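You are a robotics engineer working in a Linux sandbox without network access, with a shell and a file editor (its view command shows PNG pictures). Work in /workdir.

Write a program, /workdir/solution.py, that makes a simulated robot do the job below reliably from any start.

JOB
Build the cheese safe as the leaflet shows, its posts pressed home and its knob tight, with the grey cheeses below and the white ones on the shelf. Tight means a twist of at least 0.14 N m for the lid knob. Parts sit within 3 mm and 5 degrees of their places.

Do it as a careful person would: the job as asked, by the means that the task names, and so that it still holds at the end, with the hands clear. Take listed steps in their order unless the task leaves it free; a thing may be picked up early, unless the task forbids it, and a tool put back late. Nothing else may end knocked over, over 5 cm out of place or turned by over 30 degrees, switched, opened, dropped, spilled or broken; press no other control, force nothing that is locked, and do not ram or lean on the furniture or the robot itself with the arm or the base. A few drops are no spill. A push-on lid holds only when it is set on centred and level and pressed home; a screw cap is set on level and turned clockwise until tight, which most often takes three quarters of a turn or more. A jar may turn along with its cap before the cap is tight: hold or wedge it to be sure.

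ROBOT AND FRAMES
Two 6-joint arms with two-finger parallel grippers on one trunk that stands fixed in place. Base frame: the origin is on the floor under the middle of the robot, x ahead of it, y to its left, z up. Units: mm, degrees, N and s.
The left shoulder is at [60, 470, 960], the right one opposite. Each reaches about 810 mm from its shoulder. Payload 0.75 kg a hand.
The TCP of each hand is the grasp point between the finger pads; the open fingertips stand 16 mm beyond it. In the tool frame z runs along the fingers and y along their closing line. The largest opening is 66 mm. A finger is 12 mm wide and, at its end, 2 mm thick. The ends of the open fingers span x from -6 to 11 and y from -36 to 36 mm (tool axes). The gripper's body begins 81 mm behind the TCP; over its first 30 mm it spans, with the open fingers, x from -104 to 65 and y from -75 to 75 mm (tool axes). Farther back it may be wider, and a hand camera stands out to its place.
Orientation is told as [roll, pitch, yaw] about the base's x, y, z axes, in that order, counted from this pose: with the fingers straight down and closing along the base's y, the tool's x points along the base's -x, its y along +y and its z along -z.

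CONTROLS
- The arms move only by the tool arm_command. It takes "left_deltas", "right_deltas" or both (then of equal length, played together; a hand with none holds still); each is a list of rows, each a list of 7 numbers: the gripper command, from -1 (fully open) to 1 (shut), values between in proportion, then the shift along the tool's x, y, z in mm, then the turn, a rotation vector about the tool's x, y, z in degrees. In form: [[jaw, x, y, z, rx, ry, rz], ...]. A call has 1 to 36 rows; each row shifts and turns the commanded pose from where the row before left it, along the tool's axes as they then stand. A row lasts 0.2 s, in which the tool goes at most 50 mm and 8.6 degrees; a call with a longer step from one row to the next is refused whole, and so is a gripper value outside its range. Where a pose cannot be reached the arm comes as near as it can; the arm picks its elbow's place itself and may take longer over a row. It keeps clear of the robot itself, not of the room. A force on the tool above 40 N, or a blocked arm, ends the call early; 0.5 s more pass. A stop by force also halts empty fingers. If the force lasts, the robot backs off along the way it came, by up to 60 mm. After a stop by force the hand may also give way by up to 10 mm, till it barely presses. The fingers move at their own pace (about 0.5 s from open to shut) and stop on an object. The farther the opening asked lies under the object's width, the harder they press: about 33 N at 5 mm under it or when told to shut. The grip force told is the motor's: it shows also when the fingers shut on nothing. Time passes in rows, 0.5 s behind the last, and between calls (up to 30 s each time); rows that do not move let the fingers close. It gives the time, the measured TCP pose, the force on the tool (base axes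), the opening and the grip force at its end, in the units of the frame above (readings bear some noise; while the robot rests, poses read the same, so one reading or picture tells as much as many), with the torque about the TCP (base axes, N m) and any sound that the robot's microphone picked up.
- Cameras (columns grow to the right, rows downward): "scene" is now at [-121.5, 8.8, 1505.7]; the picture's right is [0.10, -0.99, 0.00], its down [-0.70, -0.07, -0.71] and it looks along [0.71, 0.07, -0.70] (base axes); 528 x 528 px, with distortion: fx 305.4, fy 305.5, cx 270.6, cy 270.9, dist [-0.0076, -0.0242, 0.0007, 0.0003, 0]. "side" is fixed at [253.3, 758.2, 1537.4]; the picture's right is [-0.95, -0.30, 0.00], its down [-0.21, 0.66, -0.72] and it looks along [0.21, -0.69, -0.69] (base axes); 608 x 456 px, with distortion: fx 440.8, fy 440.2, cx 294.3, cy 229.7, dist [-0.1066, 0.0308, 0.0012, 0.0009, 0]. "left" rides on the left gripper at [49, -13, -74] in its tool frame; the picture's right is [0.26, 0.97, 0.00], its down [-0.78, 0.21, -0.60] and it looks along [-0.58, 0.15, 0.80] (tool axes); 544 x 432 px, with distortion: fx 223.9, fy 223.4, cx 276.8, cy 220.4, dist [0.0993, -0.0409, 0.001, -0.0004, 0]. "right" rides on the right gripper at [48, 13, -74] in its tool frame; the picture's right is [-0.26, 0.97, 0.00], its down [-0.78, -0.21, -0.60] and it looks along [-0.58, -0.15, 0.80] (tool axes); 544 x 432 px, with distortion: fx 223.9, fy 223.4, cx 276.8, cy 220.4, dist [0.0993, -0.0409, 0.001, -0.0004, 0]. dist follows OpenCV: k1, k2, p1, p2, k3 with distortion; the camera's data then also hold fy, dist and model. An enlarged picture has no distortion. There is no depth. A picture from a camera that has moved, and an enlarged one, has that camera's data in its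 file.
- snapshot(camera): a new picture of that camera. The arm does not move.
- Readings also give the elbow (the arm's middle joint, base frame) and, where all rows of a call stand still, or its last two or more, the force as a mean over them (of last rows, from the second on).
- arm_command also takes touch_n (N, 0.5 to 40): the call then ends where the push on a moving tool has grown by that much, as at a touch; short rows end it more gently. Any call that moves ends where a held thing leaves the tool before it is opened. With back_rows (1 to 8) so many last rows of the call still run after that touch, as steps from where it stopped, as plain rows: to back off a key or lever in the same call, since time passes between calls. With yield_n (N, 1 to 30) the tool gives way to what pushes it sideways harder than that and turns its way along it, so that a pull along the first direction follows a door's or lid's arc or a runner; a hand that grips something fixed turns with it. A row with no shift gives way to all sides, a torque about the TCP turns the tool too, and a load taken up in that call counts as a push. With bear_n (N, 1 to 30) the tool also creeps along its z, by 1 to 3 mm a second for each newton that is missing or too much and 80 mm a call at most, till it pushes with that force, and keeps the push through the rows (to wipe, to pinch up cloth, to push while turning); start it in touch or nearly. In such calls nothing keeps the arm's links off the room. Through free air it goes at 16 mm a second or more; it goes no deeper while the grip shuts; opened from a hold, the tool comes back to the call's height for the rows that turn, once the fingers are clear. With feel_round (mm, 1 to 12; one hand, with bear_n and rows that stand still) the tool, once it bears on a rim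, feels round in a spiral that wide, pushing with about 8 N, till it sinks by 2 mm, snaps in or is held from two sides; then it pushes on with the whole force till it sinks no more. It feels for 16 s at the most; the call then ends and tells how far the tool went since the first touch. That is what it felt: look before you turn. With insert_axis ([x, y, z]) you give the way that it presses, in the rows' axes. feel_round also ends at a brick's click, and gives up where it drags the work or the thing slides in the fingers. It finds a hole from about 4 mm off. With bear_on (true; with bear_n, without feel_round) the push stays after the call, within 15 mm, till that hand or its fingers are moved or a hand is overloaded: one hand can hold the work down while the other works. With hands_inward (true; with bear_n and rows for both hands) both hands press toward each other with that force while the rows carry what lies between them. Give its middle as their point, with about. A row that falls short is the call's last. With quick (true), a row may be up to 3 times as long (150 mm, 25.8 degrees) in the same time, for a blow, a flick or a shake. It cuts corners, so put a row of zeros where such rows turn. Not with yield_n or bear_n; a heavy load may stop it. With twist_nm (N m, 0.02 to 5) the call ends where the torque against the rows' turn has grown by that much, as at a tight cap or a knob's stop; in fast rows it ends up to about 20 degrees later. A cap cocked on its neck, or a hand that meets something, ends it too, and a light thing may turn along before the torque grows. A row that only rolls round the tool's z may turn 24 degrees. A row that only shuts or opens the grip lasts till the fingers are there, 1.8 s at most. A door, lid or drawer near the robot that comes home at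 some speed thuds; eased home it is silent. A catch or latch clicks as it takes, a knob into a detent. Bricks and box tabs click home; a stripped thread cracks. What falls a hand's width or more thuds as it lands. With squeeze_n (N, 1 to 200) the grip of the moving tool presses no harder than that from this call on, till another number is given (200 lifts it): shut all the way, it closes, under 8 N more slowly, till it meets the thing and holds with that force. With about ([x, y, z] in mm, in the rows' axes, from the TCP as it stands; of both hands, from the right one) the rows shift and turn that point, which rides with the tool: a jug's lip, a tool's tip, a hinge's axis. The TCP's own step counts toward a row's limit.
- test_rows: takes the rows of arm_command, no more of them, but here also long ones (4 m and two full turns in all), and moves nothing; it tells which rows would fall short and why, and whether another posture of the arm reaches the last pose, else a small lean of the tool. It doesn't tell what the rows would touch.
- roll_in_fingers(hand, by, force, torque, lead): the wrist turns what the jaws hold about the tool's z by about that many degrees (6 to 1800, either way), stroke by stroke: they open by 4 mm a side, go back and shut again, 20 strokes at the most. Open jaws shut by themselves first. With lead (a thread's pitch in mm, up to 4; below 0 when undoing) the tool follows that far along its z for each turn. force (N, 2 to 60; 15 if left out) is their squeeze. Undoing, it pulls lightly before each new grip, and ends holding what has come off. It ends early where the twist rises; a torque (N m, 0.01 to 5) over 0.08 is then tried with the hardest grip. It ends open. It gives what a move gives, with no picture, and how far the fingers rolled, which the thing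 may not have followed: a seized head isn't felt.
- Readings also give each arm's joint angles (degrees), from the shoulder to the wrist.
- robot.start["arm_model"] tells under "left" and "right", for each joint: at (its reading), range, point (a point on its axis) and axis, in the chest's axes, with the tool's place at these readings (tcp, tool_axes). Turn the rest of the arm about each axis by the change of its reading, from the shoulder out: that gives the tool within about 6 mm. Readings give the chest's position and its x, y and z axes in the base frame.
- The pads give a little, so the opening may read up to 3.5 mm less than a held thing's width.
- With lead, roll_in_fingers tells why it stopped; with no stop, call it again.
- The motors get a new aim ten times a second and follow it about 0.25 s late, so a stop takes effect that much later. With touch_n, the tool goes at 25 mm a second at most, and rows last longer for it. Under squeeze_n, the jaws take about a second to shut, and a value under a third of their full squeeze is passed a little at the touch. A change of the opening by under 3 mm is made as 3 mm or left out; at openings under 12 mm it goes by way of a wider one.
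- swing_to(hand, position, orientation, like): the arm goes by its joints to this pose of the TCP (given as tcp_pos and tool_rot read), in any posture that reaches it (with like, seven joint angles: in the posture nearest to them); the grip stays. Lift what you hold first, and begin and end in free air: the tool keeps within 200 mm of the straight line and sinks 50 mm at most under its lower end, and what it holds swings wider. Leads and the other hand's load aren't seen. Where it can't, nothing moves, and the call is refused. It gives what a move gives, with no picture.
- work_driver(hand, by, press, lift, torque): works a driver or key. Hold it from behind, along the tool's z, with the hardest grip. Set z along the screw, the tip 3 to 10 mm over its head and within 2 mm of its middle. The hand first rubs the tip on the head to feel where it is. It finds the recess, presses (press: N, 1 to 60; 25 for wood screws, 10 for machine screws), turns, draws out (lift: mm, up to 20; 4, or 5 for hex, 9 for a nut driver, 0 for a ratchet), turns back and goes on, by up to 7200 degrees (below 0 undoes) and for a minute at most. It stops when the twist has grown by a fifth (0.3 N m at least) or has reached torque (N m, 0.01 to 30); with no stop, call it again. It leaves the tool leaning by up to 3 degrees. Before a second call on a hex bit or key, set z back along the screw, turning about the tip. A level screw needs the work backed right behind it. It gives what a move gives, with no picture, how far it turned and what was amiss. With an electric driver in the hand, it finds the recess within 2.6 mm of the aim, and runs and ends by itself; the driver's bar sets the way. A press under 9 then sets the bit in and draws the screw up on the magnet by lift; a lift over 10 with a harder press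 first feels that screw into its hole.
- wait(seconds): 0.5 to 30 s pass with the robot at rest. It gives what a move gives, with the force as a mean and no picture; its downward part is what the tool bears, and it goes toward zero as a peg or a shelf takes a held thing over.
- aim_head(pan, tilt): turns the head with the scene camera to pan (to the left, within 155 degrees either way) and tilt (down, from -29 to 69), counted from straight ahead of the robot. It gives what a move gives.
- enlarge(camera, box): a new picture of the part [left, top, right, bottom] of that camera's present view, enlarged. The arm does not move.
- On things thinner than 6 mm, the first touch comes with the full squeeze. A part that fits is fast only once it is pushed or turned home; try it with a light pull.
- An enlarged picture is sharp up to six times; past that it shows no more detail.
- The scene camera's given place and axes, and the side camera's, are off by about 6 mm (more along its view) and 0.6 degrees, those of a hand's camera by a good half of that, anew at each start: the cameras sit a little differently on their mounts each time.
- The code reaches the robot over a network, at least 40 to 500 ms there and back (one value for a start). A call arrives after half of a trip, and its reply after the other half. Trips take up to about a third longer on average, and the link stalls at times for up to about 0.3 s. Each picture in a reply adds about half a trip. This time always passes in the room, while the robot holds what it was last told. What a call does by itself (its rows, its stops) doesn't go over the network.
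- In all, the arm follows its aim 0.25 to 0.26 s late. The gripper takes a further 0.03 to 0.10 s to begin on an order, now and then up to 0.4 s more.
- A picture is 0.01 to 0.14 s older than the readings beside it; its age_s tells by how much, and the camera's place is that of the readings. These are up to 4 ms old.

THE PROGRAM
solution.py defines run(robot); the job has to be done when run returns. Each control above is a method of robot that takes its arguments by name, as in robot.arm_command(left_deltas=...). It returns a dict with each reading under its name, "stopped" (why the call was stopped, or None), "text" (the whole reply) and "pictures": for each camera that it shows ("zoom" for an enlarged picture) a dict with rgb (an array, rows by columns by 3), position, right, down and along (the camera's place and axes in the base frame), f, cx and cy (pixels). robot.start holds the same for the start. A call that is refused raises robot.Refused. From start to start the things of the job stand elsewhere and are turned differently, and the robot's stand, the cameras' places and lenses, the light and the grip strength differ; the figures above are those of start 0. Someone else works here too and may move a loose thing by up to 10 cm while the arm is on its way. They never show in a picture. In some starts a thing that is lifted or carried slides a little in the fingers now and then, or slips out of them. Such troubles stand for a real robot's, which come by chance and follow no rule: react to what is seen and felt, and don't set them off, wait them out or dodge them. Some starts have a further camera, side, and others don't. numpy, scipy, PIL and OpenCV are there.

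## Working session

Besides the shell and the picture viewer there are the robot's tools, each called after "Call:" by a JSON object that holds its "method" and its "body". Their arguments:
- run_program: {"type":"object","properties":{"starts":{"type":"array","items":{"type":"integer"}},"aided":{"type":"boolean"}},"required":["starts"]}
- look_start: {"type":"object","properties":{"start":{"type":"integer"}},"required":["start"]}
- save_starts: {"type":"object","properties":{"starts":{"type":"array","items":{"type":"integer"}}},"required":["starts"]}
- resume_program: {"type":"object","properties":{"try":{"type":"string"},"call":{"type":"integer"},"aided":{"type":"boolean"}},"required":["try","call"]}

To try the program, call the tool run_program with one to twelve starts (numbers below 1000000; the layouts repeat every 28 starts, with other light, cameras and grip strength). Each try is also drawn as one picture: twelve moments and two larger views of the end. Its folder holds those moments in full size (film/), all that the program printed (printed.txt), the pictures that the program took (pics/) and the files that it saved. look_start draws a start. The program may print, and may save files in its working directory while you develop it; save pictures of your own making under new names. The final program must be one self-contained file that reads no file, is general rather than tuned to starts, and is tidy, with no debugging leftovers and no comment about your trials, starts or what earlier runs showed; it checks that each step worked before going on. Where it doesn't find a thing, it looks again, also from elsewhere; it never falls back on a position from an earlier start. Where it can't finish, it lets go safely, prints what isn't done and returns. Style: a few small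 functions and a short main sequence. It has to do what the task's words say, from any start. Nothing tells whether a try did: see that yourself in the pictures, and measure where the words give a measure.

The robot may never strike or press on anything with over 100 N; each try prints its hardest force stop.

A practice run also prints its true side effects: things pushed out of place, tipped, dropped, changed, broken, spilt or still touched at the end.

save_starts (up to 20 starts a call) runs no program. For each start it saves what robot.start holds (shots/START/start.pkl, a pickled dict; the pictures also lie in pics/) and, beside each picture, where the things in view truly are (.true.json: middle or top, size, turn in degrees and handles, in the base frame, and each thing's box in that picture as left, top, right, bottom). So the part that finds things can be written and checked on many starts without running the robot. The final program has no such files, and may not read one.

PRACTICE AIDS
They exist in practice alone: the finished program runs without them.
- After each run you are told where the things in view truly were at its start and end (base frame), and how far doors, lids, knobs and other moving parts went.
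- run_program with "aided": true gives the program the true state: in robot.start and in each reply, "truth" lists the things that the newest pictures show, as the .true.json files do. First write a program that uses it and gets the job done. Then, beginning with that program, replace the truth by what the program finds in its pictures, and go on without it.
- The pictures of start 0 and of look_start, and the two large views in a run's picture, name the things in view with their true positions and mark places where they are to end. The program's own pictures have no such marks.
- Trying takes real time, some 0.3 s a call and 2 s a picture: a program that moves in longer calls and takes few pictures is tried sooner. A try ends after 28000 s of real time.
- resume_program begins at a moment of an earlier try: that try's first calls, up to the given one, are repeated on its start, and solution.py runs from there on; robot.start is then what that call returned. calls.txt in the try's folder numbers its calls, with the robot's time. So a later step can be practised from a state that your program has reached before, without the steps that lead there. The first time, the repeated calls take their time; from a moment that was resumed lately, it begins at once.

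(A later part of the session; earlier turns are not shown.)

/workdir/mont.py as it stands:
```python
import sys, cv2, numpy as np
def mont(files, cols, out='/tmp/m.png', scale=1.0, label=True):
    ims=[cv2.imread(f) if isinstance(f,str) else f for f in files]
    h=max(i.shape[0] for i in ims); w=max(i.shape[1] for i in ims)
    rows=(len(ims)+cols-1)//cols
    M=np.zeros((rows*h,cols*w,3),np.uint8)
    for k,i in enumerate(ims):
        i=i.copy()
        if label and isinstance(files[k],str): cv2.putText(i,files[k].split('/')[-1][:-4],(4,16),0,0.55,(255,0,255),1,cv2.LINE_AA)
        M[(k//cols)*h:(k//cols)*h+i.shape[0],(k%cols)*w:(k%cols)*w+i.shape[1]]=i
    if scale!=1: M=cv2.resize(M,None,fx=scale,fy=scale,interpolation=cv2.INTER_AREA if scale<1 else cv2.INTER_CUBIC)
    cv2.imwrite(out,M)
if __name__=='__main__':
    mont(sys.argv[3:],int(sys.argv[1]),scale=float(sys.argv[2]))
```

```bash
cd /workdir && md5sum solution.py old/solution_040.py && wc -l solution.py && ls runs | tail -15 && cat runs/040_start296/printed.txt | head -50
```

```text
f096ff31f9221768baf588955f9a37ec  solution.py
f096ff31f9221768baf588955f9a37ec  old/solution_040.py
1972 solution.py
038_start279
039_start251
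039_start257
039_start266
039_start272
040_start280
040_start281
040_start283
040_start286
040_start289
040_start293
040_start296
040_start299
040_start302
040_start305
Not done: white cheese and all that follows (the white cheese is nowhere to be seen).
```

```bash
cd /workdir && cat dev/pm.py && sed -n 185,300p runs/040_start296/calls.txt | cut -c1-200
```

```text
# pm.py run first_call last_call [cols scale]: montage of the pictures taken between these calls
import sys,glob,json; sys.path.insert(0,'/workdir')
from mont import mont
import cv2,numpy as np
def pics(run):
    calls=[l.split() for l in open(f'/workdir/runs/{run}/calls.txt')]
    en=[int(c[0]) for c in calls if len(c)>3 and c[3]=='enlarge']
    fs=sorted(glob.glob(f'/workdir/runs/{run}/pics/*_zoom.png'),key=lambda f:int(f.split('/')[-1].split('_')[0]))
    assert len(en)==len(fs),(len(en),len(fs))
    return dict(zip(en,fs))
if __name__=='__main__':
    P=pics(sys.argv[1]); want=[int(x) for x in sys.argv[2].split(',')]; ims=[]
    for n in want:
        im=cv2.imread(P[n]); cv2.putText(im,str(n),(4,24),0,.9,(255,0,255),2); ims.append(im)
    mont(ims,int(sys.argv[3]),scale=float(sys.argv[4]))
185 408.0 s enlarge
186 411.2 s swing_to
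187 419.5 s arm_command
188 424.2 s arm_command
189 425.3 s swing_to
190 428.1 s arm_command
191 428.4 s enlarge
192 430.7 s arm_command
193 431.0 s enlarge
194 433.4 s arm_command
195 434.5 s swing_to
196 435.6 s swing_to
197 436.0 s enlarge
198 438.0 s arm_command
199 439.8 s arm_command
200 440.1 s enlarge
201 440.6 s enlarge
202 442.8 s arm_command
203 443.9 s swing_to
204 452.4 s arm_command
205 460.3 s arm_command
206 461.4 s swing_to
207 469.6 s arm_command
208 473.4 s arm_command
209 473.8 s enlarge
210 474.3 s enlarge
211 474.8 s enlarge
212 477.4 s swing_to
213 478.4 s swing_to
214 479.5 s swing_to
215 480.7 s swing_to
216 481.9 s swing_to
217 483.0 s swing_to
218 484.1 s swing_to
219 485.2 s swing_to
220 485.6 s enlarge
221 486.1 s enlarge
222 486.7 s enlarge
223 489.6 s arm_command
224 490.8 s swing_to
225 491.1 s enlarge
226 491.7 s enlarge
227 492.3 s enlarge
228 494.9 s swing_to
229 495.9 s swing_to
230 496.3 s enlarge
231 496.8 s enlarge
232 497.4 s enlarge
233 500.6 s arm_command
234 502.3 s arm_command
235 504.0 s arm_command
236 505.7 s arm_command
237 507.2 s arm_command
238 508.6 s arm_command
239 510.7 s arm_command
240 511.1 s enlarge
241 511.6 s enlarge
242 512.3 s enlarge
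243 515.6 s swing_to
244 523.7 s arm_command
245 527.5 s arm_command
246 528.6 s swing_to
247 536.9 s arm_command
248 542.3 s arm_command
249 542.7 s enlarge
250 545.2 s arm_command
251 545.7 s enlarge
252 548.7 s arm_command
253 549.8 s swing_to
254 550.2 s enlarge
255 552.5 s arm_command
256 553.5 s swing_to
257 555.2 s arm_command
258 555.5 s enlarge
259 557.9 s arm_command
260 558.2 s enlarge
261 560.9 s arm_command
262 562.0 s swing_to
263 562.4 s enlarge
264 564.6 s arm_command
265 567.8 s arm_command
266 568.1 s enlarge
267 570.1 s arm_command
268 571.8 s arm_command
269 573.8 s arm_command
270 574.2 s enlarge
271 577.1 s arm_command
272 577.4 s enlarge
273 581.4 s swing_to
274 589.9 s arm_command
275 594.7 s arm_command
276 595.8 s swing_to
277 603.9 s arm_command
278 604.2 s enlarge
279 606.7 s arm_command
280 607.1 s enlarge
281 609.9 s arm_command
282 611.0 s swing_to
283 612.1 s swing_to
284 612.5 s enlarge
285 616.0 s arm_command
286 617.9 s arm_command
287 618.3 s enlarge
288 618.8 s enlarge
289 620.8 s arm_command
290 621.9 s swing_to
291 630.9 s arm_command
292 634.9 s arm_command
293 636.0 s swing_to
294 644.2 s arm_command
295 646.5 s arm_command
296 646.9 s enlarge
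297 647.4 s enlarge
298 648.0 s enlarge
299 650.6 s swing_to
300 651.8 s swing_to
```

```bash
cd /workdir && python3 dev/pm.py 040_start296 191,193,197,200,201,209,210,220,221,225,226,230,231,240,241,242 4 0.6
```

```text
(no output)
```

View /tmp/m.png

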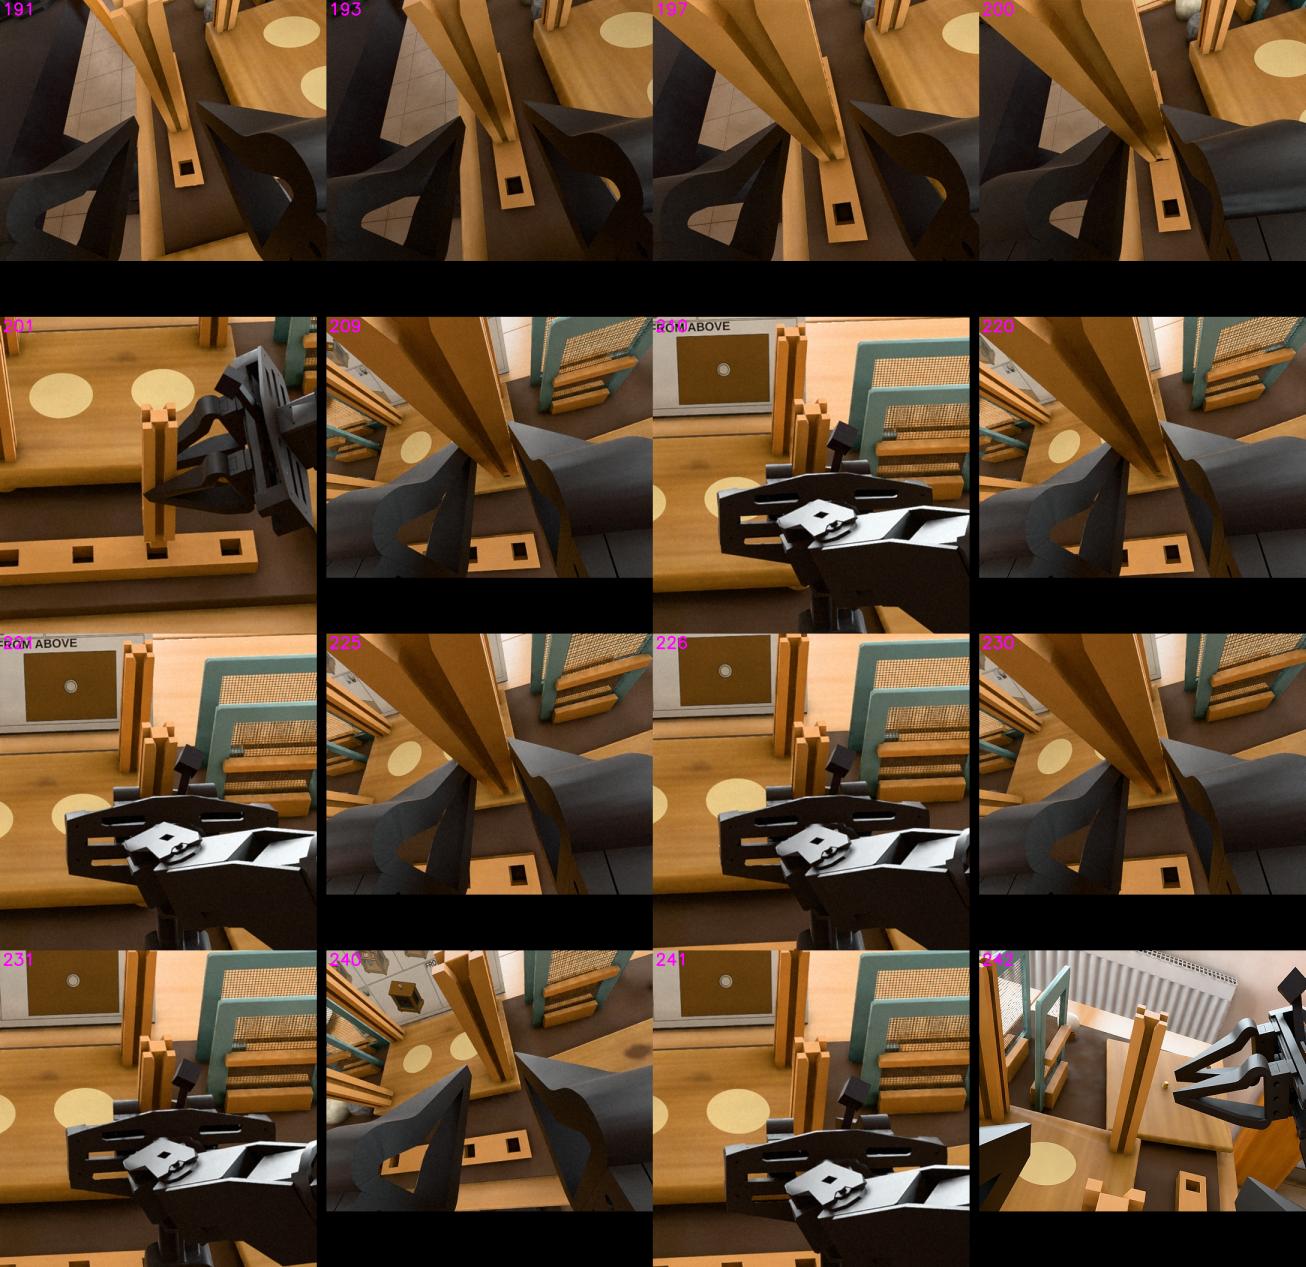

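```bash
cd /workdir && cat src/80_skills.py
```

```text
# ---------------------------------------------------------------- taking and leaving things

def grasp(bench, plan):
    arm, thing, kind = plan.arm, plan.thing, plan.kind
    arm.jaw = kind.opening
    bench.travel(arm, thing.pose @ plan.pick @ plan.entry)
    bench.look(arm, [thing], loose=thing)
    plan.ease()
    arm.glide(thing.pose @ plan.pick @ between(plan.entry, np.eye(4), 2)[0])
    bench.look(arm, [thing], loose=thing)
    arm.settle(thing.pose @ plan.pick, within=1.3)
    bench.look(arm, [thing])
    arm.grip(0, squeeze_n=kind.guide or kind.squeeze)
    if not .9 * kind.width - 2.5 < arm.opening < kind.width + 6:
        bench.miss(thing)


def hoist(arm, rise):
    """Lifts the load straight up, and pulls harder where it sticks."""
    goal = lifted(arm.hand.pose, rise)
    for pull in (0, 4, 8, 12):
        arm.glide(goal, push=(0, 0, pull))
        if arm.hand.at[2] > goal[2, 3] - 6:
            return
    raise Trouble(f'the {arm.load.name} sticks')


def take(bench, plan):
    """Takes the thing out of its holder or its place. A panel is held lightly till then, so that it doesn't bind."""
    arm, thing, kind = plan.arm, plan.thing, plan.kind
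    bench.park(arm.other)
    bench.shunned.append(plan.chosen)
    grasp(bench, plan)
    bench.shunned.pop()
    rise = max(kind.out, plan.rim + HOVER - plan.height() if plan.astray() < 15 else 0)
    arm.load, arm.heard, bench.plan, plan.origin.local = thing, '', plan, thing.local
    bench.hand_over(thing, arm.hand, (1.2, 1.2, 1.2, 1.5, 1.5, 1.5), inverse(plan.grip))
    hoist(arm, rise)
    if kind.guide:
        arm.grip(0, squeeze_n=kind.squeeze)
    bench.look(arm, [thing], around(thing.shape, thing.pose))
    withdraw(bench, arm)


def line_up(bench, plan):
    """Brings the held thing just over the rim, unless it has slid in the fingers. A stretched arm holds its height badly."""
    arm, thing = plan.arm, plan.thing
    rise = plan.rim + np.interp(arm.chain.spare(plan.tool(plan.rim)), (15, 45), (9, 4))
    for attempt in range(7):
        if attempt:
            arm.settle(plan.tool(rise + 3 * (plan.astray() > 5)), thing.local[:3, 3], upright=.15)
        bench.look(arm, [bench.base] * (plan.final and len(bench.mounted) < 5) + [thing], plan.outline(plan.rim + 8))
        if plan.slid() or plan.height() < rise + 4 and plan.astray() < 1.4 + .15 * attempt:
            break


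def sink(bench, plan, rise):
    """Lowers the held thing to that height; while it sticks, it circles under a light push. Tells whether it got there."""
    arm = plan.arm
    arm.inch(plan.tool(rise))
    for radius in (0, 1, 1.8, 2.6, 3.5):
        if radius:
            circle = [plan.tool(plan.height(), aside) for aside in ring(radius, 0, count=12)[:, :2]]
            arm.follow(circle + [plan.tool(rise)], push=(0, 0, -2))
        bench.belief.doubt(bench.base, WOBBLE * 3)
        bench.look(arm, [plan.thing], plan.outline(rise))
        if lean_of(plan.thing.pose) > (3 if plan.rim > 20 and plan.final else 6):
            return False
        if plan.height() < max(rise, plan.slide) + (3.5 if plan.rim else 11):
            return True
    return False


def centre(bench, plan):
    """Centres a thing that its seat does not guide. It hangs just clear of the seat, so that nothing drags at it."""
    for within in (.8, .9, 1, 1.2, 1.4):
        if sits(plan.thing, plan.place, within):
            break
        plan.arm.settle(plan.tool(1.5), carry(plan.thing.local, plan.thing.shape.middle), within=.5, upright=.25)
        bench.look(plan.arm, [plan.thing], plan.outline(0))
    return plan.height() < 8


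def lower(bench, plan):
    """Leads the held thing past the rim and down to its seat; tells whether it got there."""
    for rise in plan.rim - np.array([9, 22, 50, 90]):
        if rise > plan.slide + 4:
            if not sink(bench, plan, rise):
                return False
            if plan.kind.guide and plan.height() < plan.rim - 12:
                plan.arm.grip(0, squeeze_n=plan.kind.guide)
    if plan.kind.loose and plan.final:
        return sink(bench, plan, 1.5) and centre(bench, plan)
    for _ in range(3):
        seated = sink(bench, plan, plan.slide - 1)
        if not seated or plan.astray() < 1.6 or plan.kind.guide:
            break
    return seated


def set_on_stud(bench, plan):
    """Sets the knob on the stud; while it stands on the stud's end, the robot feels round. Tells whether it is on."""
    arm = plan.arm
    for attempt in range(3):
        arm.inch(plan.tool(-1))
        if attempt:
            with suppress(Trouble):
                drive({arm: [arm.command] * 2}, bear_n=4, feel_round=5, insert_axis=(-arm.command[2, :3]).tolist())
            arm.rest()
        bench.belief.doubt(plan.place.parent, LID_PLAY)
        bench.belief.doubt(bench.base, WOBBLE * 4)
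        bench.look(arm, [plan.thing], plan.outline(0))
        if plan.height() < 1.8 or lean_of(plan.thing.pose) > 6:
            return lean_of(plan.thing.pose) < 6
    return False


def put_in(bench, plan):
    arm, tries = plan.arm, 2
    while tries > 0:
        if plan.slid():
            plan.adapt(bench)
        bench.travel(arm, plan.tool(plan.rim + HOVER))
        bench.watch(arm, plan.outline(plan.rim), plan.tool(plan.slide))
        line_up(bench, plan)
        if plan.slid():
            tries -= .5
        elif (set_on_stud if plan.final and plan.thing.name == 'knob' else lower)(bench, plan):
            return
        else:
            tries -= 1
            hoist(arm, plan.rim + HOVER - plan.height())
            arm.grip(0, squeeze_n=plan.kind.squeeze)
    raise Trouble(f'the {plan.thing.name} does not go in')


def press_home(plan):
    """Pushes the post down harder and harder till it snaps in; a fresh grip frees it where it binds."""
    arm = plan.arm
    for _ in range(3):
        with suppress(Trouble):
            for force in range(10, 41, 6):
                if 'snap' not in arm.heard:
                    arm.follow([plan.tool(-1)] * 3, push=(0, 0, -force))
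        arm.follow([arm.hand.pose] * 2)
        if 'snap' in arm.heard:
            return
        arm.grip(plan.kind.release)
        arm.settle(plan.tool(1))
        arm.grip(0)
    raise Trouble('the post does not snap in')


def leave(bench, plan):
    """Lets go, draws back and looks how the thing sits."""
    arm, thing = plan.arm, plan.thing
    arm.load = bench.plan = None
    bench.hand_over(thing, plan.place.parent, plan.kind.play, plan.place.local)
    arm.grip(plan.kind.release)
    arm.glide(arm.hand.pose @ plan.exit)
    bench.belief.doubt(bench.base, WOBBLE * 3)
    bench.look(arm, [thing], plan.outline(0))
    if thing.name == 'lid' and plan.final and sits(thing, plan.place, 5):
        bench.hand_over(thing, plan.place.parent, LID_SEAT, plan.place.local)
        bench.look(arm, [thing], plan.outline(0))


def sits(thing, place, within):
    off = thing.centre - place.centre
    return np.linalg.norm(off[:2]) < within and abs(off[2]) < 3.2 and lean_of(thing.pose) < 4


def mount(bench, place):
    """Brings a part to its place, by way of a resting place if need be, and sets it anew if it sits badly."""
    for within in KINDS[place.name].near + np.array([0, 0, .2, .5, .8]):
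        spare = [thing for thing in bench.named(place.name) if thing not in bench.mounted.values()]
        begun = [thing for thing in spare if thing.parent is not bench.table]
        if not bench.plan and place.name != 'post' and begun and sits(begun[0], place, within):
            bench.mounted[place] = begun[0]
        if place in bench.mounted:
            return
        if not bench.plan:
            take(bench, choose(bench, begun or spare, place))
        plan = bench.plan
        put_in(bench, plan)
        if place.name == 'post' and plan.final:
            press_home(plan)
            bench.mounted[place] = plan.thing
        leave(bench, plan)
    raise Trouble(f'the {place.name} does not sit well')


def free_run(bench, arm, step, going):
    """How far the load goes up or down, step by step and within reach, while its gap to the other things is such."""
    room, skin, rise = bench.room(arm.load), carry(arm.load.pose, np.vstack(list(arm.load.shape.skins()))), 0
    while going(room.gap(skin + (0, 0, rise))) and arm.chain.spare(lifted(arm.hand.pose, rise + step)) > 3:
        rise += step
    return rise


def withdraw(bench, arm):
    """Lifts a held thing clear of the others, or draws the open hand back from them."""
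    room, tool = bench.room(), arm.hand.pose
    if arm.load:
        hoist(arm, free_run(bench, arm, 4, lambda gap: gap < 12))
    elif room.clearance(arm.chain, arm.joints, arm.opening) < 30:
        arm.grip(min(max(arm.jaw, arm.opening + 10), WIDEST))
        free = station_cost(arm, room, tool, arm.jaw, 0)[1]
        arm.glide(backed(tool, 50) if free is None else free)


def clear_away(bench):
    """Takes the empty hands out of the way, the upper one first."""
    for arm in sorted(bench.arms, key=lambda arm: -arm.hand.at[2]):
        if not arm.load:
            with suppress(Trouble):
                withdraw(bench, arm)
                bench.park(arm)


def recover(bench):
    """Frees the hands, finds again what has moved or slipped, and puts back what can't be brought to its place."""
    plan = bench.plan
    if plan:
        plan.troubles += 1
        plan.arm.grip(0, squeeze_n=plan.kind.squeeze)
        if plan.arm.opening < .55 * plan.kind.width:
            give_up(bench, plan)
        elif plan.troubles > 4:
            set_down(bench, plan)
    clear_away(bench)
    if bench.plan:
        withdraw(bench, plan.arm)
    for thing, hints in list(bench.lost.items()):
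        bench.park(*bench.arms)
        relocate(bench, thing, hints)
        del bench.lost[thing]
    if bench.plan and plan.troubles > 1:
        put_back(bench, plan)


def give_up(bench, plan):
    """The thing is no longer in the hand. It has to be found again, most likely where it came from or was bound for."""
    thing, arm = plan.thing, plan.arm
    thing.put(thing.pose, bench.table)
    arm.load = bench.plan = None
    bound_for = [lifted(plan.place.pose, rise) for rise in np.arange(0, plan.rim + 1, 14)]
    bench.lost[thing] = [thing.pose, plan.origin.pose] + bound_for


def put_back(bench, plan):
    bench.shunned.append(plan.chosen)
    plan.turn_back()
    put_in(bench, plan)
    leave(bench, plan)


def set_down(bench, plan):
    """Lowers the held thing onto whatever is under it, and lets go."""
    arm = plan.arm
    with suppress(Trouble):
        arm.inch(lifted(arm.hand.pose, free_run(bench, arm, -2, lambda gap: gap > 2)))
    give_up(bench, plan)
    arm.grip(plan.kind.release)


def persist(bench, step, *details, tries=10):
    """Does a step; when something goes wrong, sets things right and takes it up again."""
    bench.shunned = []
    for attempt in range(tries):
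        try:
            if attempt:
                recover(bench)
            return step(bench, *details)
        except Trouble:
            if attempt == tries - 1:
                raise


def handy_pose(bench, home):
    """The pose near its home, clear of the other things, at which the base has the long panels' places best in reach."""
    base, stand = bench.base, Room(bench.named('stand'))
    room = Room([thing for thing in bench.things if base not in thing.line() and thing.name != 'stand'])
    tools = [spin(turn) @ grip_at((0, 0, POST_HIGH + HOVER + RAIL), 90, 60, 180, 7) for turn in (180, 0)]

    def worth(T):
        spare = max(min(arm.chain.spare(T @ pose((x, 0, 0)) @ tool) for arm, tool, x in zip(bench.arms, tools, sides))
                    for sides in ((POST_X, -POST_X), (-POST_X, POST_X)))
        return min(spare, 22) - np.sqrt(apart(T, base.pose))

    def clear(T):
        feet, body = CORNERS - (0, 0, BASE_HIGH), next(base.shape.skins())
        return stand.gap(carry(T, feet)) > FOOT + 3 and room.gap(carry(T, body)) > 14

    shifts = [shift for radius in (30, 35, 39, 43) for shift in ring(radius, base.at[2] - home[2, 3]) if shift[0] < 0]
    poses = [pose(shift) @ home @ spin(turn) for shift, turn in product(shifts, range(-16, 17, 2))]
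    return next(T for T in sorted(poses + [base.pose], key=worth, reverse=True) if apart(T, base.pose) < 1 or clear(T))


def drag(bench, goal):
    """Both hands, on the near posts, lead the base to that pose; the head then looks where it has got."""
    base, before = bench.base, [arm.hand.pose for arm in bench.arms]
    moves = [T @ inverse(base.pose) for T in between(base.pose, goal, 10)]
    drive({arm: arm.commands([move @ T for move in moves], 2.5 * unit((moves[-1] @ T - T)[:3, 3]))
           for arm, T in zip(bench.arms, before)})
    old, new = (np.array([complex(*T[:2, 3]) for T in hands]) for hands in (before, [arm.hand.pose for arm in bench.arms]))
    turn = np.angle(np.diff(new) / np.diff(old))[0]
    shift = new.mean() - old.mean() * np.exp(1j * turn)
    base.put(spin(np.degrees(turn), (shift.real, shift.imag, 0)) @ base.pose, bench.table)
    bench.belief.doubt(base, STANDING * 2)
    bench.match([bench.view(carry(base.pose, base.shape.bounds * 1.3))], [base] + bench.named('post'))


def draw_near(bench, home):
    """Draws the base nearer and turns it a little, so that its far side comes within reach."""
    base, goal = bench.base, handy_pose(bench, home)
    posts = sorted(sorted(bench.named('post'), key=lambda post: post.at[0])[:2], key=lambda post: -post.at[1])
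    plans = [Plan(bench, post, Body('post', post.shape, goal @ post.local), POST_FOOT, [arm])
             for arm, post in zip(bench.arms, posts)]
    if apart(base.pose, goal) < 10 or not all(plan.arm for plan in plans):
        return
    bench.park(*[arm for arm in bench.arms if arm is bench.watcher])
    for plan in plans:
        grasp(bench, plan)
    for _ in range(3):
        if apart(base.pose, goal) > 5:
            drag(bench, goal)
    for plan in plans:
        plan.arm.grip(POST_FOOT.opening)
    for plan in plans:
        plan.arm.glide(plan.arm.hand.pose @ plan.exit)
        bench.belief.doubt(base, WOBBLE * 3)
        bench.look(plan.arm)


def knob_grip(at, heading, tilt):
    return grip_at(at + (0, 0, 25), heading, tilt, 0)


def longest_stroke(bench, knob):
    """The arm, its tilt, and its first and last heading for the longest clockwise stroke about the knob."""
    room, best = bench.room(knob), (0,)
    for arm, tilt in product(bench.arms, (44, 50, 56)):
        first = 150
        for heading in range(150, -151, -5):
            q, cost = strain(arm.chain, knob_grip(knob.at, heading, tilt))
            if cost > .4 or room.clearance(arm.chain, q, WIDEST) < 10:
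                first = heading - 5
            elif first - heading > best[0]:
                best = first - heading, arm, tilt, (first + heading) / 2
    if best[0] < 30:
        raise Trouble('the knob is out of reach')
    span, arm, tilt, middle = best
    return arm, tilt, middle + min(span, 100) / 2, middle - min(span, 100) / 2


def is_tight(twists):
    """The readings are noisy and hold the joints' friction, so the last ones must lie well over the mark."""
    return any(np.mean(twists[-count:]) > TIGHT + margin for count, margin in ((3, .11), (8, .06)))


def look_at_lid(bench, arm):
    """Finds the knob and the lid anew; returns the lid's way back to the middle of its play, or none if that is misread."""
    (knob,), (seat,) = bench.named('knob'), [place for place in bench.mounted if place.name == 'lid']
    lid = bench.mounted[seat]
    seated = min((seat.local @ spin(turn) for turn in KINDS['lid'].turns), key=lambda T: apart(T, lid.local))
    bench.hand_over(lid, seat.parent, LID_SEAT, seated)
    bench.belief.doubt(knob, (0, 0, .2, 0, 0, 0))
    bench.belief.doubt(bench.base, WOBBLE * 4)
    bench.look(arm, [knob, lid], carry(lid.pose, lid.shape.bounds * (1, 1, 6) - (0, 0, 100)))
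    aside = (seat.at - lid.at) * (1, 1, 0)
    return aside * (np.linalg.norm(aside) < LID_ROOM)


def pinch_knob(arm, tool):
    if arm.settle(tool, within=1.2) > 3:
        raise Trouble('the hand misses the knob')
    arm.grip(0, squeeze_n=KINDS['knob'].squeeze)


def centre_lid(bench, arm, heading, tilt):
    """The lid has some play: where the turning has left it aside, it is led back by its knob."""
    knob, = bench.named('knob')
    for _ in range(3):
        aside = look_at_lid(bench, arm)
        if np.linalg.norm(aside) < 1.6:
            break
        pinch_knob(arm, knob_grip(knob.at, heading, tilt))
        arm.inch(knob_grip(knob.at + aside, heading, tilt), push=2 * unit(aside))
        arm.grip(KINDS['knob'].opening)
    arm.glide(backed(arm.hand.pose, 50))


def turn_knob(arm, middle, tilt, first, last, twists):
    """One stroke, whose middle gives way to where the knob holds the hand, so that the safe is not dragged.

    Returns the hand's way and its last heading.
    """
    heading, stroke = first, [arm.hand.pose]
    while heading > last and not is_tight(twists):
        step, give = (10, .65) if max(twists[-3:]) < .11 else (2.5, .35)
        heading = max(heading - step, last)
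        goal = knob_grip(middle, heading, tilt)
        arm.glide(goal, push=(0, 0, -2))
        middle = middle + give * (arm.hand.at - goal[:3, 3]) * (1, 1, 0)
        stroke.append(arm.hand.pose)
        twists.append(arm.twist)
    return stroke, heading


def tighten(bench):
    """Turns the knob stroke by stroke till it is tight."""
    (knob,), twists = bench.named('knob'), [0]
    arm, tilt, first, last = longest_stroke(bench, knob)
    bench.park(arm.other)
    arm.jaw = KINDS['knob'].opening
    bench.travel(arm, backed(knob_grip(knob.at, first, tilt), 40))
    for _ in range(int(2000 / (first - last))):
        look_at_lid(bench, arm)
        pinch_knob(arm, knob_grip(knob.at, first, tilt))
        stroke, heading = turn_knob(arm, knob.at, tilt, first, last, twists)
        arm.grip(KINDS['knob'].opening)
        if is_tight(twists):
            return centre_lid(bench, arm, heading, tilt)
        arm.follow(stroke[::-1])
    raise Trouble('the knob does not get tight')
```

```bash
cd /workdir && python3 dev/pm.py 040_start296 249,251,254,258,260,263,266,270,272,278,280,284,287,288,296,297 4 0.6; sed -n 300,420p runs/040_start296/calls.txt | awk '{printf "%s:%s:%s ", $1,$2,substr($4,1,3)}'
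```

```text
300:651.8:swi 301:652.9:swi 302:653.9:swi 303:655.1:swi 304:656.1:swi 305:656.5:enl 306:657.1:enl 307:657.6:enl 308:660.1:swi 309:661.2:swi 310:661.6:enl 311:662.2:enl 312:662.8:enl 313:665.6:arm 314:667.7:arm 315:668.1:enl 316:668.6:enl 317:669.2:enl 318:678.4:swi 319:686.6:arm 320:688.8:arm 321:689.9:swi 322:698.4:arm 323:703.6:arm 324:704.1:enl 325:706.4:arm 326:706.8:enl 327:709.9:arm 328:711.0:swi 329:711.4:enl 330:715.0:arm 331:716.9:arm 332:717.3:enl 333:717.8:enl 334:720.0:arm 335:721.1:swi 336:730.1:arm 337:738.3:arm 338:745.0:arm 339:746.1:swi 340:754.2:arm 341:757.2:arm 342:757.5:enl 343:758.0:enl 344:758.6:enl 345:760.9:swi 346:762.0:swi 347:763.1:swi 348:764.1:swi 349:765.2:swi 350:766.3:swi 351:767.4:swi 352:768.5:swi 353:768.8:enl 354:769.3:enl 355:769.9:enl 356:772.2:swi 357:773.3:swi 358:773.7:enl 359:774.3:enl 360:774.8:enl 361:777.4:arm 362:779.9:arm 363:780.3:enl 364:780.8:enl 365:781.3:enl 366:785.4:swi 367:793.6:arm 368:797.5:arm 369:798.6:swi 370:807.1:arm 371:812.4:arm 372:812.9:enl 373:815.2:arm 374:815.6:enl 375:818.1:arm 376:819.2:swi 377:820.4:swi 378:821.5:swi 379:822.5:swi 380:823.6:swi 381:823.9:enl 382:826.8:arm 383:828.9:arm 384:829.2:enl 385:829.8:enl 386:831.6:arm 387:832.6:swi 388:841.1:arm 389:842.4:arm 390:843.6:swi 391:851.8:arm 392:854.1:arm 393:854.4:enl 394:855.0:enl 395:855.5:enl 396:858.1:swi 397:859.3:swi 398:859.7:enl 399:860.3:enl 400:860.9:enl 401:863.3:swi 402:864.5:swi 403:864.8:enl 404:865.4:enl 405:866.0:enl 406:868.5:swi 407:869.6:swi 408:870.0:enl 409:870.6:enl 410:871.1:enl 411:874.0:arm 412:876.5:arm 413:876.8:enl 414:877.4:enl 415:878.0:enl 416:882.8:swi 417:891.0:arm 418:895.9:arm 419:896.9:swi 420:904.5:arm 
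```

View /tmp/m.png

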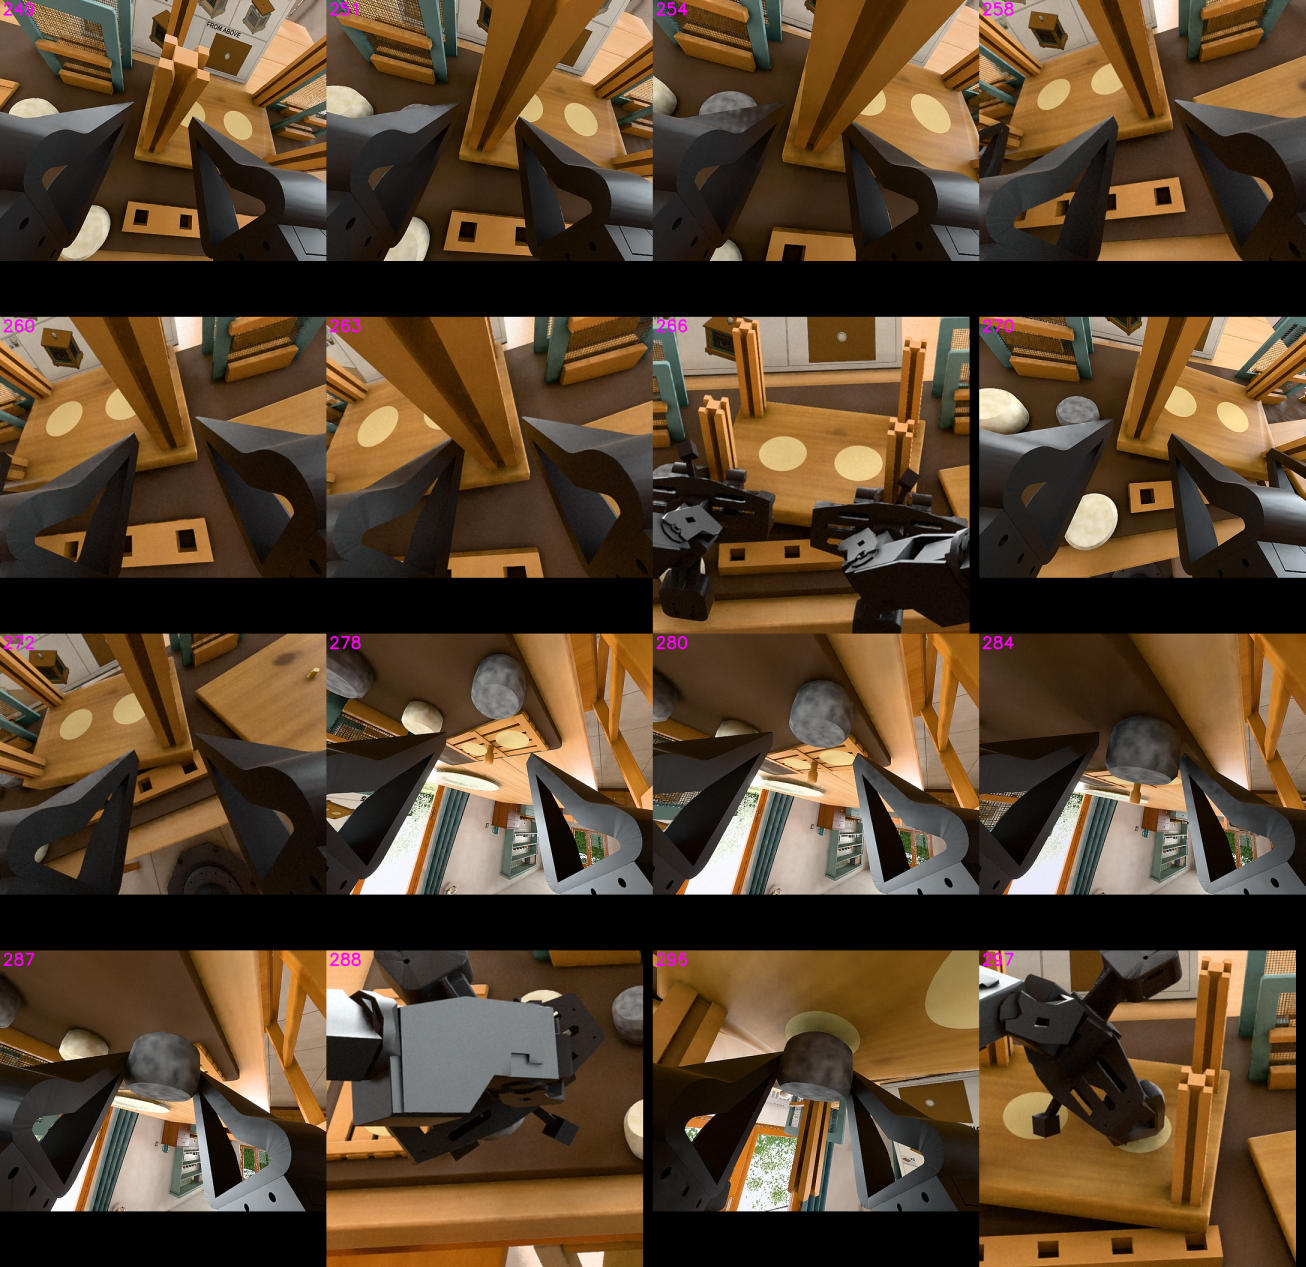

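```bash
cd /workdir && python3 dev/pm.py 040_start296 310,311,315,316,317,324,326,329,332,333,342,343,353,354,358,359,363,364,365,372 4 0.6; sed -n 420,520p runs/040_start296/calls.txt | awk '{printf "%s:%s:%s ", $1,$2,substr($4,1,3)}'; wc -l runs/040_start296/calls.txt; ls runs/040_start296 runs/040_start296/film
```

```text
420:904.5:arm 421:904.8:enl 422:907.3:arm 423:907.7:enl 424:910.5:arm 425:911.7:swi 426:912.8:swi 427:913.8:swi 428:914.2:enl 429:917.9:arm 430:919.6:arm 431:920.9:arm 432:921.2:enl 433:921.7:enl 434:924.3:arm 435:925.4:swi 436:934.2:arm 437:939.5:arm 438:940.6:swi 439:948.8:arm 440:954.3:arm 441:954.6:enl 442:955.2:enl 443:955.7:enl 444:958.5:swi 445:959.6:swi 446:960.0:enl 447:960.5:enl 448:961.0:enl 449:964.2:arm 450:965.3:swi 451:966.4:swi 452:966.8:enl 453:967.3:enl 454:967.9:enl 455:973.2:arm 456:973.6:enl 457:974.1:enl 458:974.7:enl 459:977.6:arm 460:978.7:arm 461:979.9:swi 462:980.3:enl 463:980.8:enl 464:981.4:enl 465:984.3:arm 466:986.2:arm 467:987.3:swi 468:987.7:enl 469:988.2:enl 470:988.8:enl 471:991.9:arm 472:994.5:arm 473:995.7:swi 474:996.1:enl 475:996.7:enl 476:997.3:enl 477:1000.4:arm 478:1002.8:arm 479:1003.9:swi 480:1004.3:enl 481:1004.9:enl 482:1005.5:enl 483:1008.7:arm 484:1010.8:arm 485:1011.1:enl 486:1011.6:enl 487:1012.2:enl 488:1015.3:swi 489:1023.5:arm 490:1029.6:arm 491:1030.7:swi 492:1038.8:arm 493:1043.5:arm 494:1043.8:enl 495:1046.2:arm 496:1046.5:enl 497:1049.2:arm 498:1050.2:swi 499:1051.3:swi 500:1051.7:enl 501:1055.1:arm 502:1056.9:arm 503:1058.1:arm 504:1058.5:enl 505:1059.1:enl 506:1061.1:arm 507:1062.2:swi 508:1071.0:arm 509:1075.8:arm 510:1077.0:swi 511:1085.2:arm 512:1089.1:arm 513:1089.4:enl 514:1090.0:enl 515:1090.5:enl 516:1093.3:swi 517:1094.5:swi 518:1095.5:swi 519:1096.6:swi 520:1097.7:swi 1073 runs/040_start296/calls.txt
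runs/040_start296:
calls.txt
film
film.png
pics
printed.txt
solution.py

runs/040_start296/film:
00_0s.png
01_99s.png
02_153s.png
03_248s.png
04_394s.png
05_622s.png
06_856s.png
07_1174s.png
08_1450s.png
09_1786s.png
10_2094s.png
11_2547s.png
```

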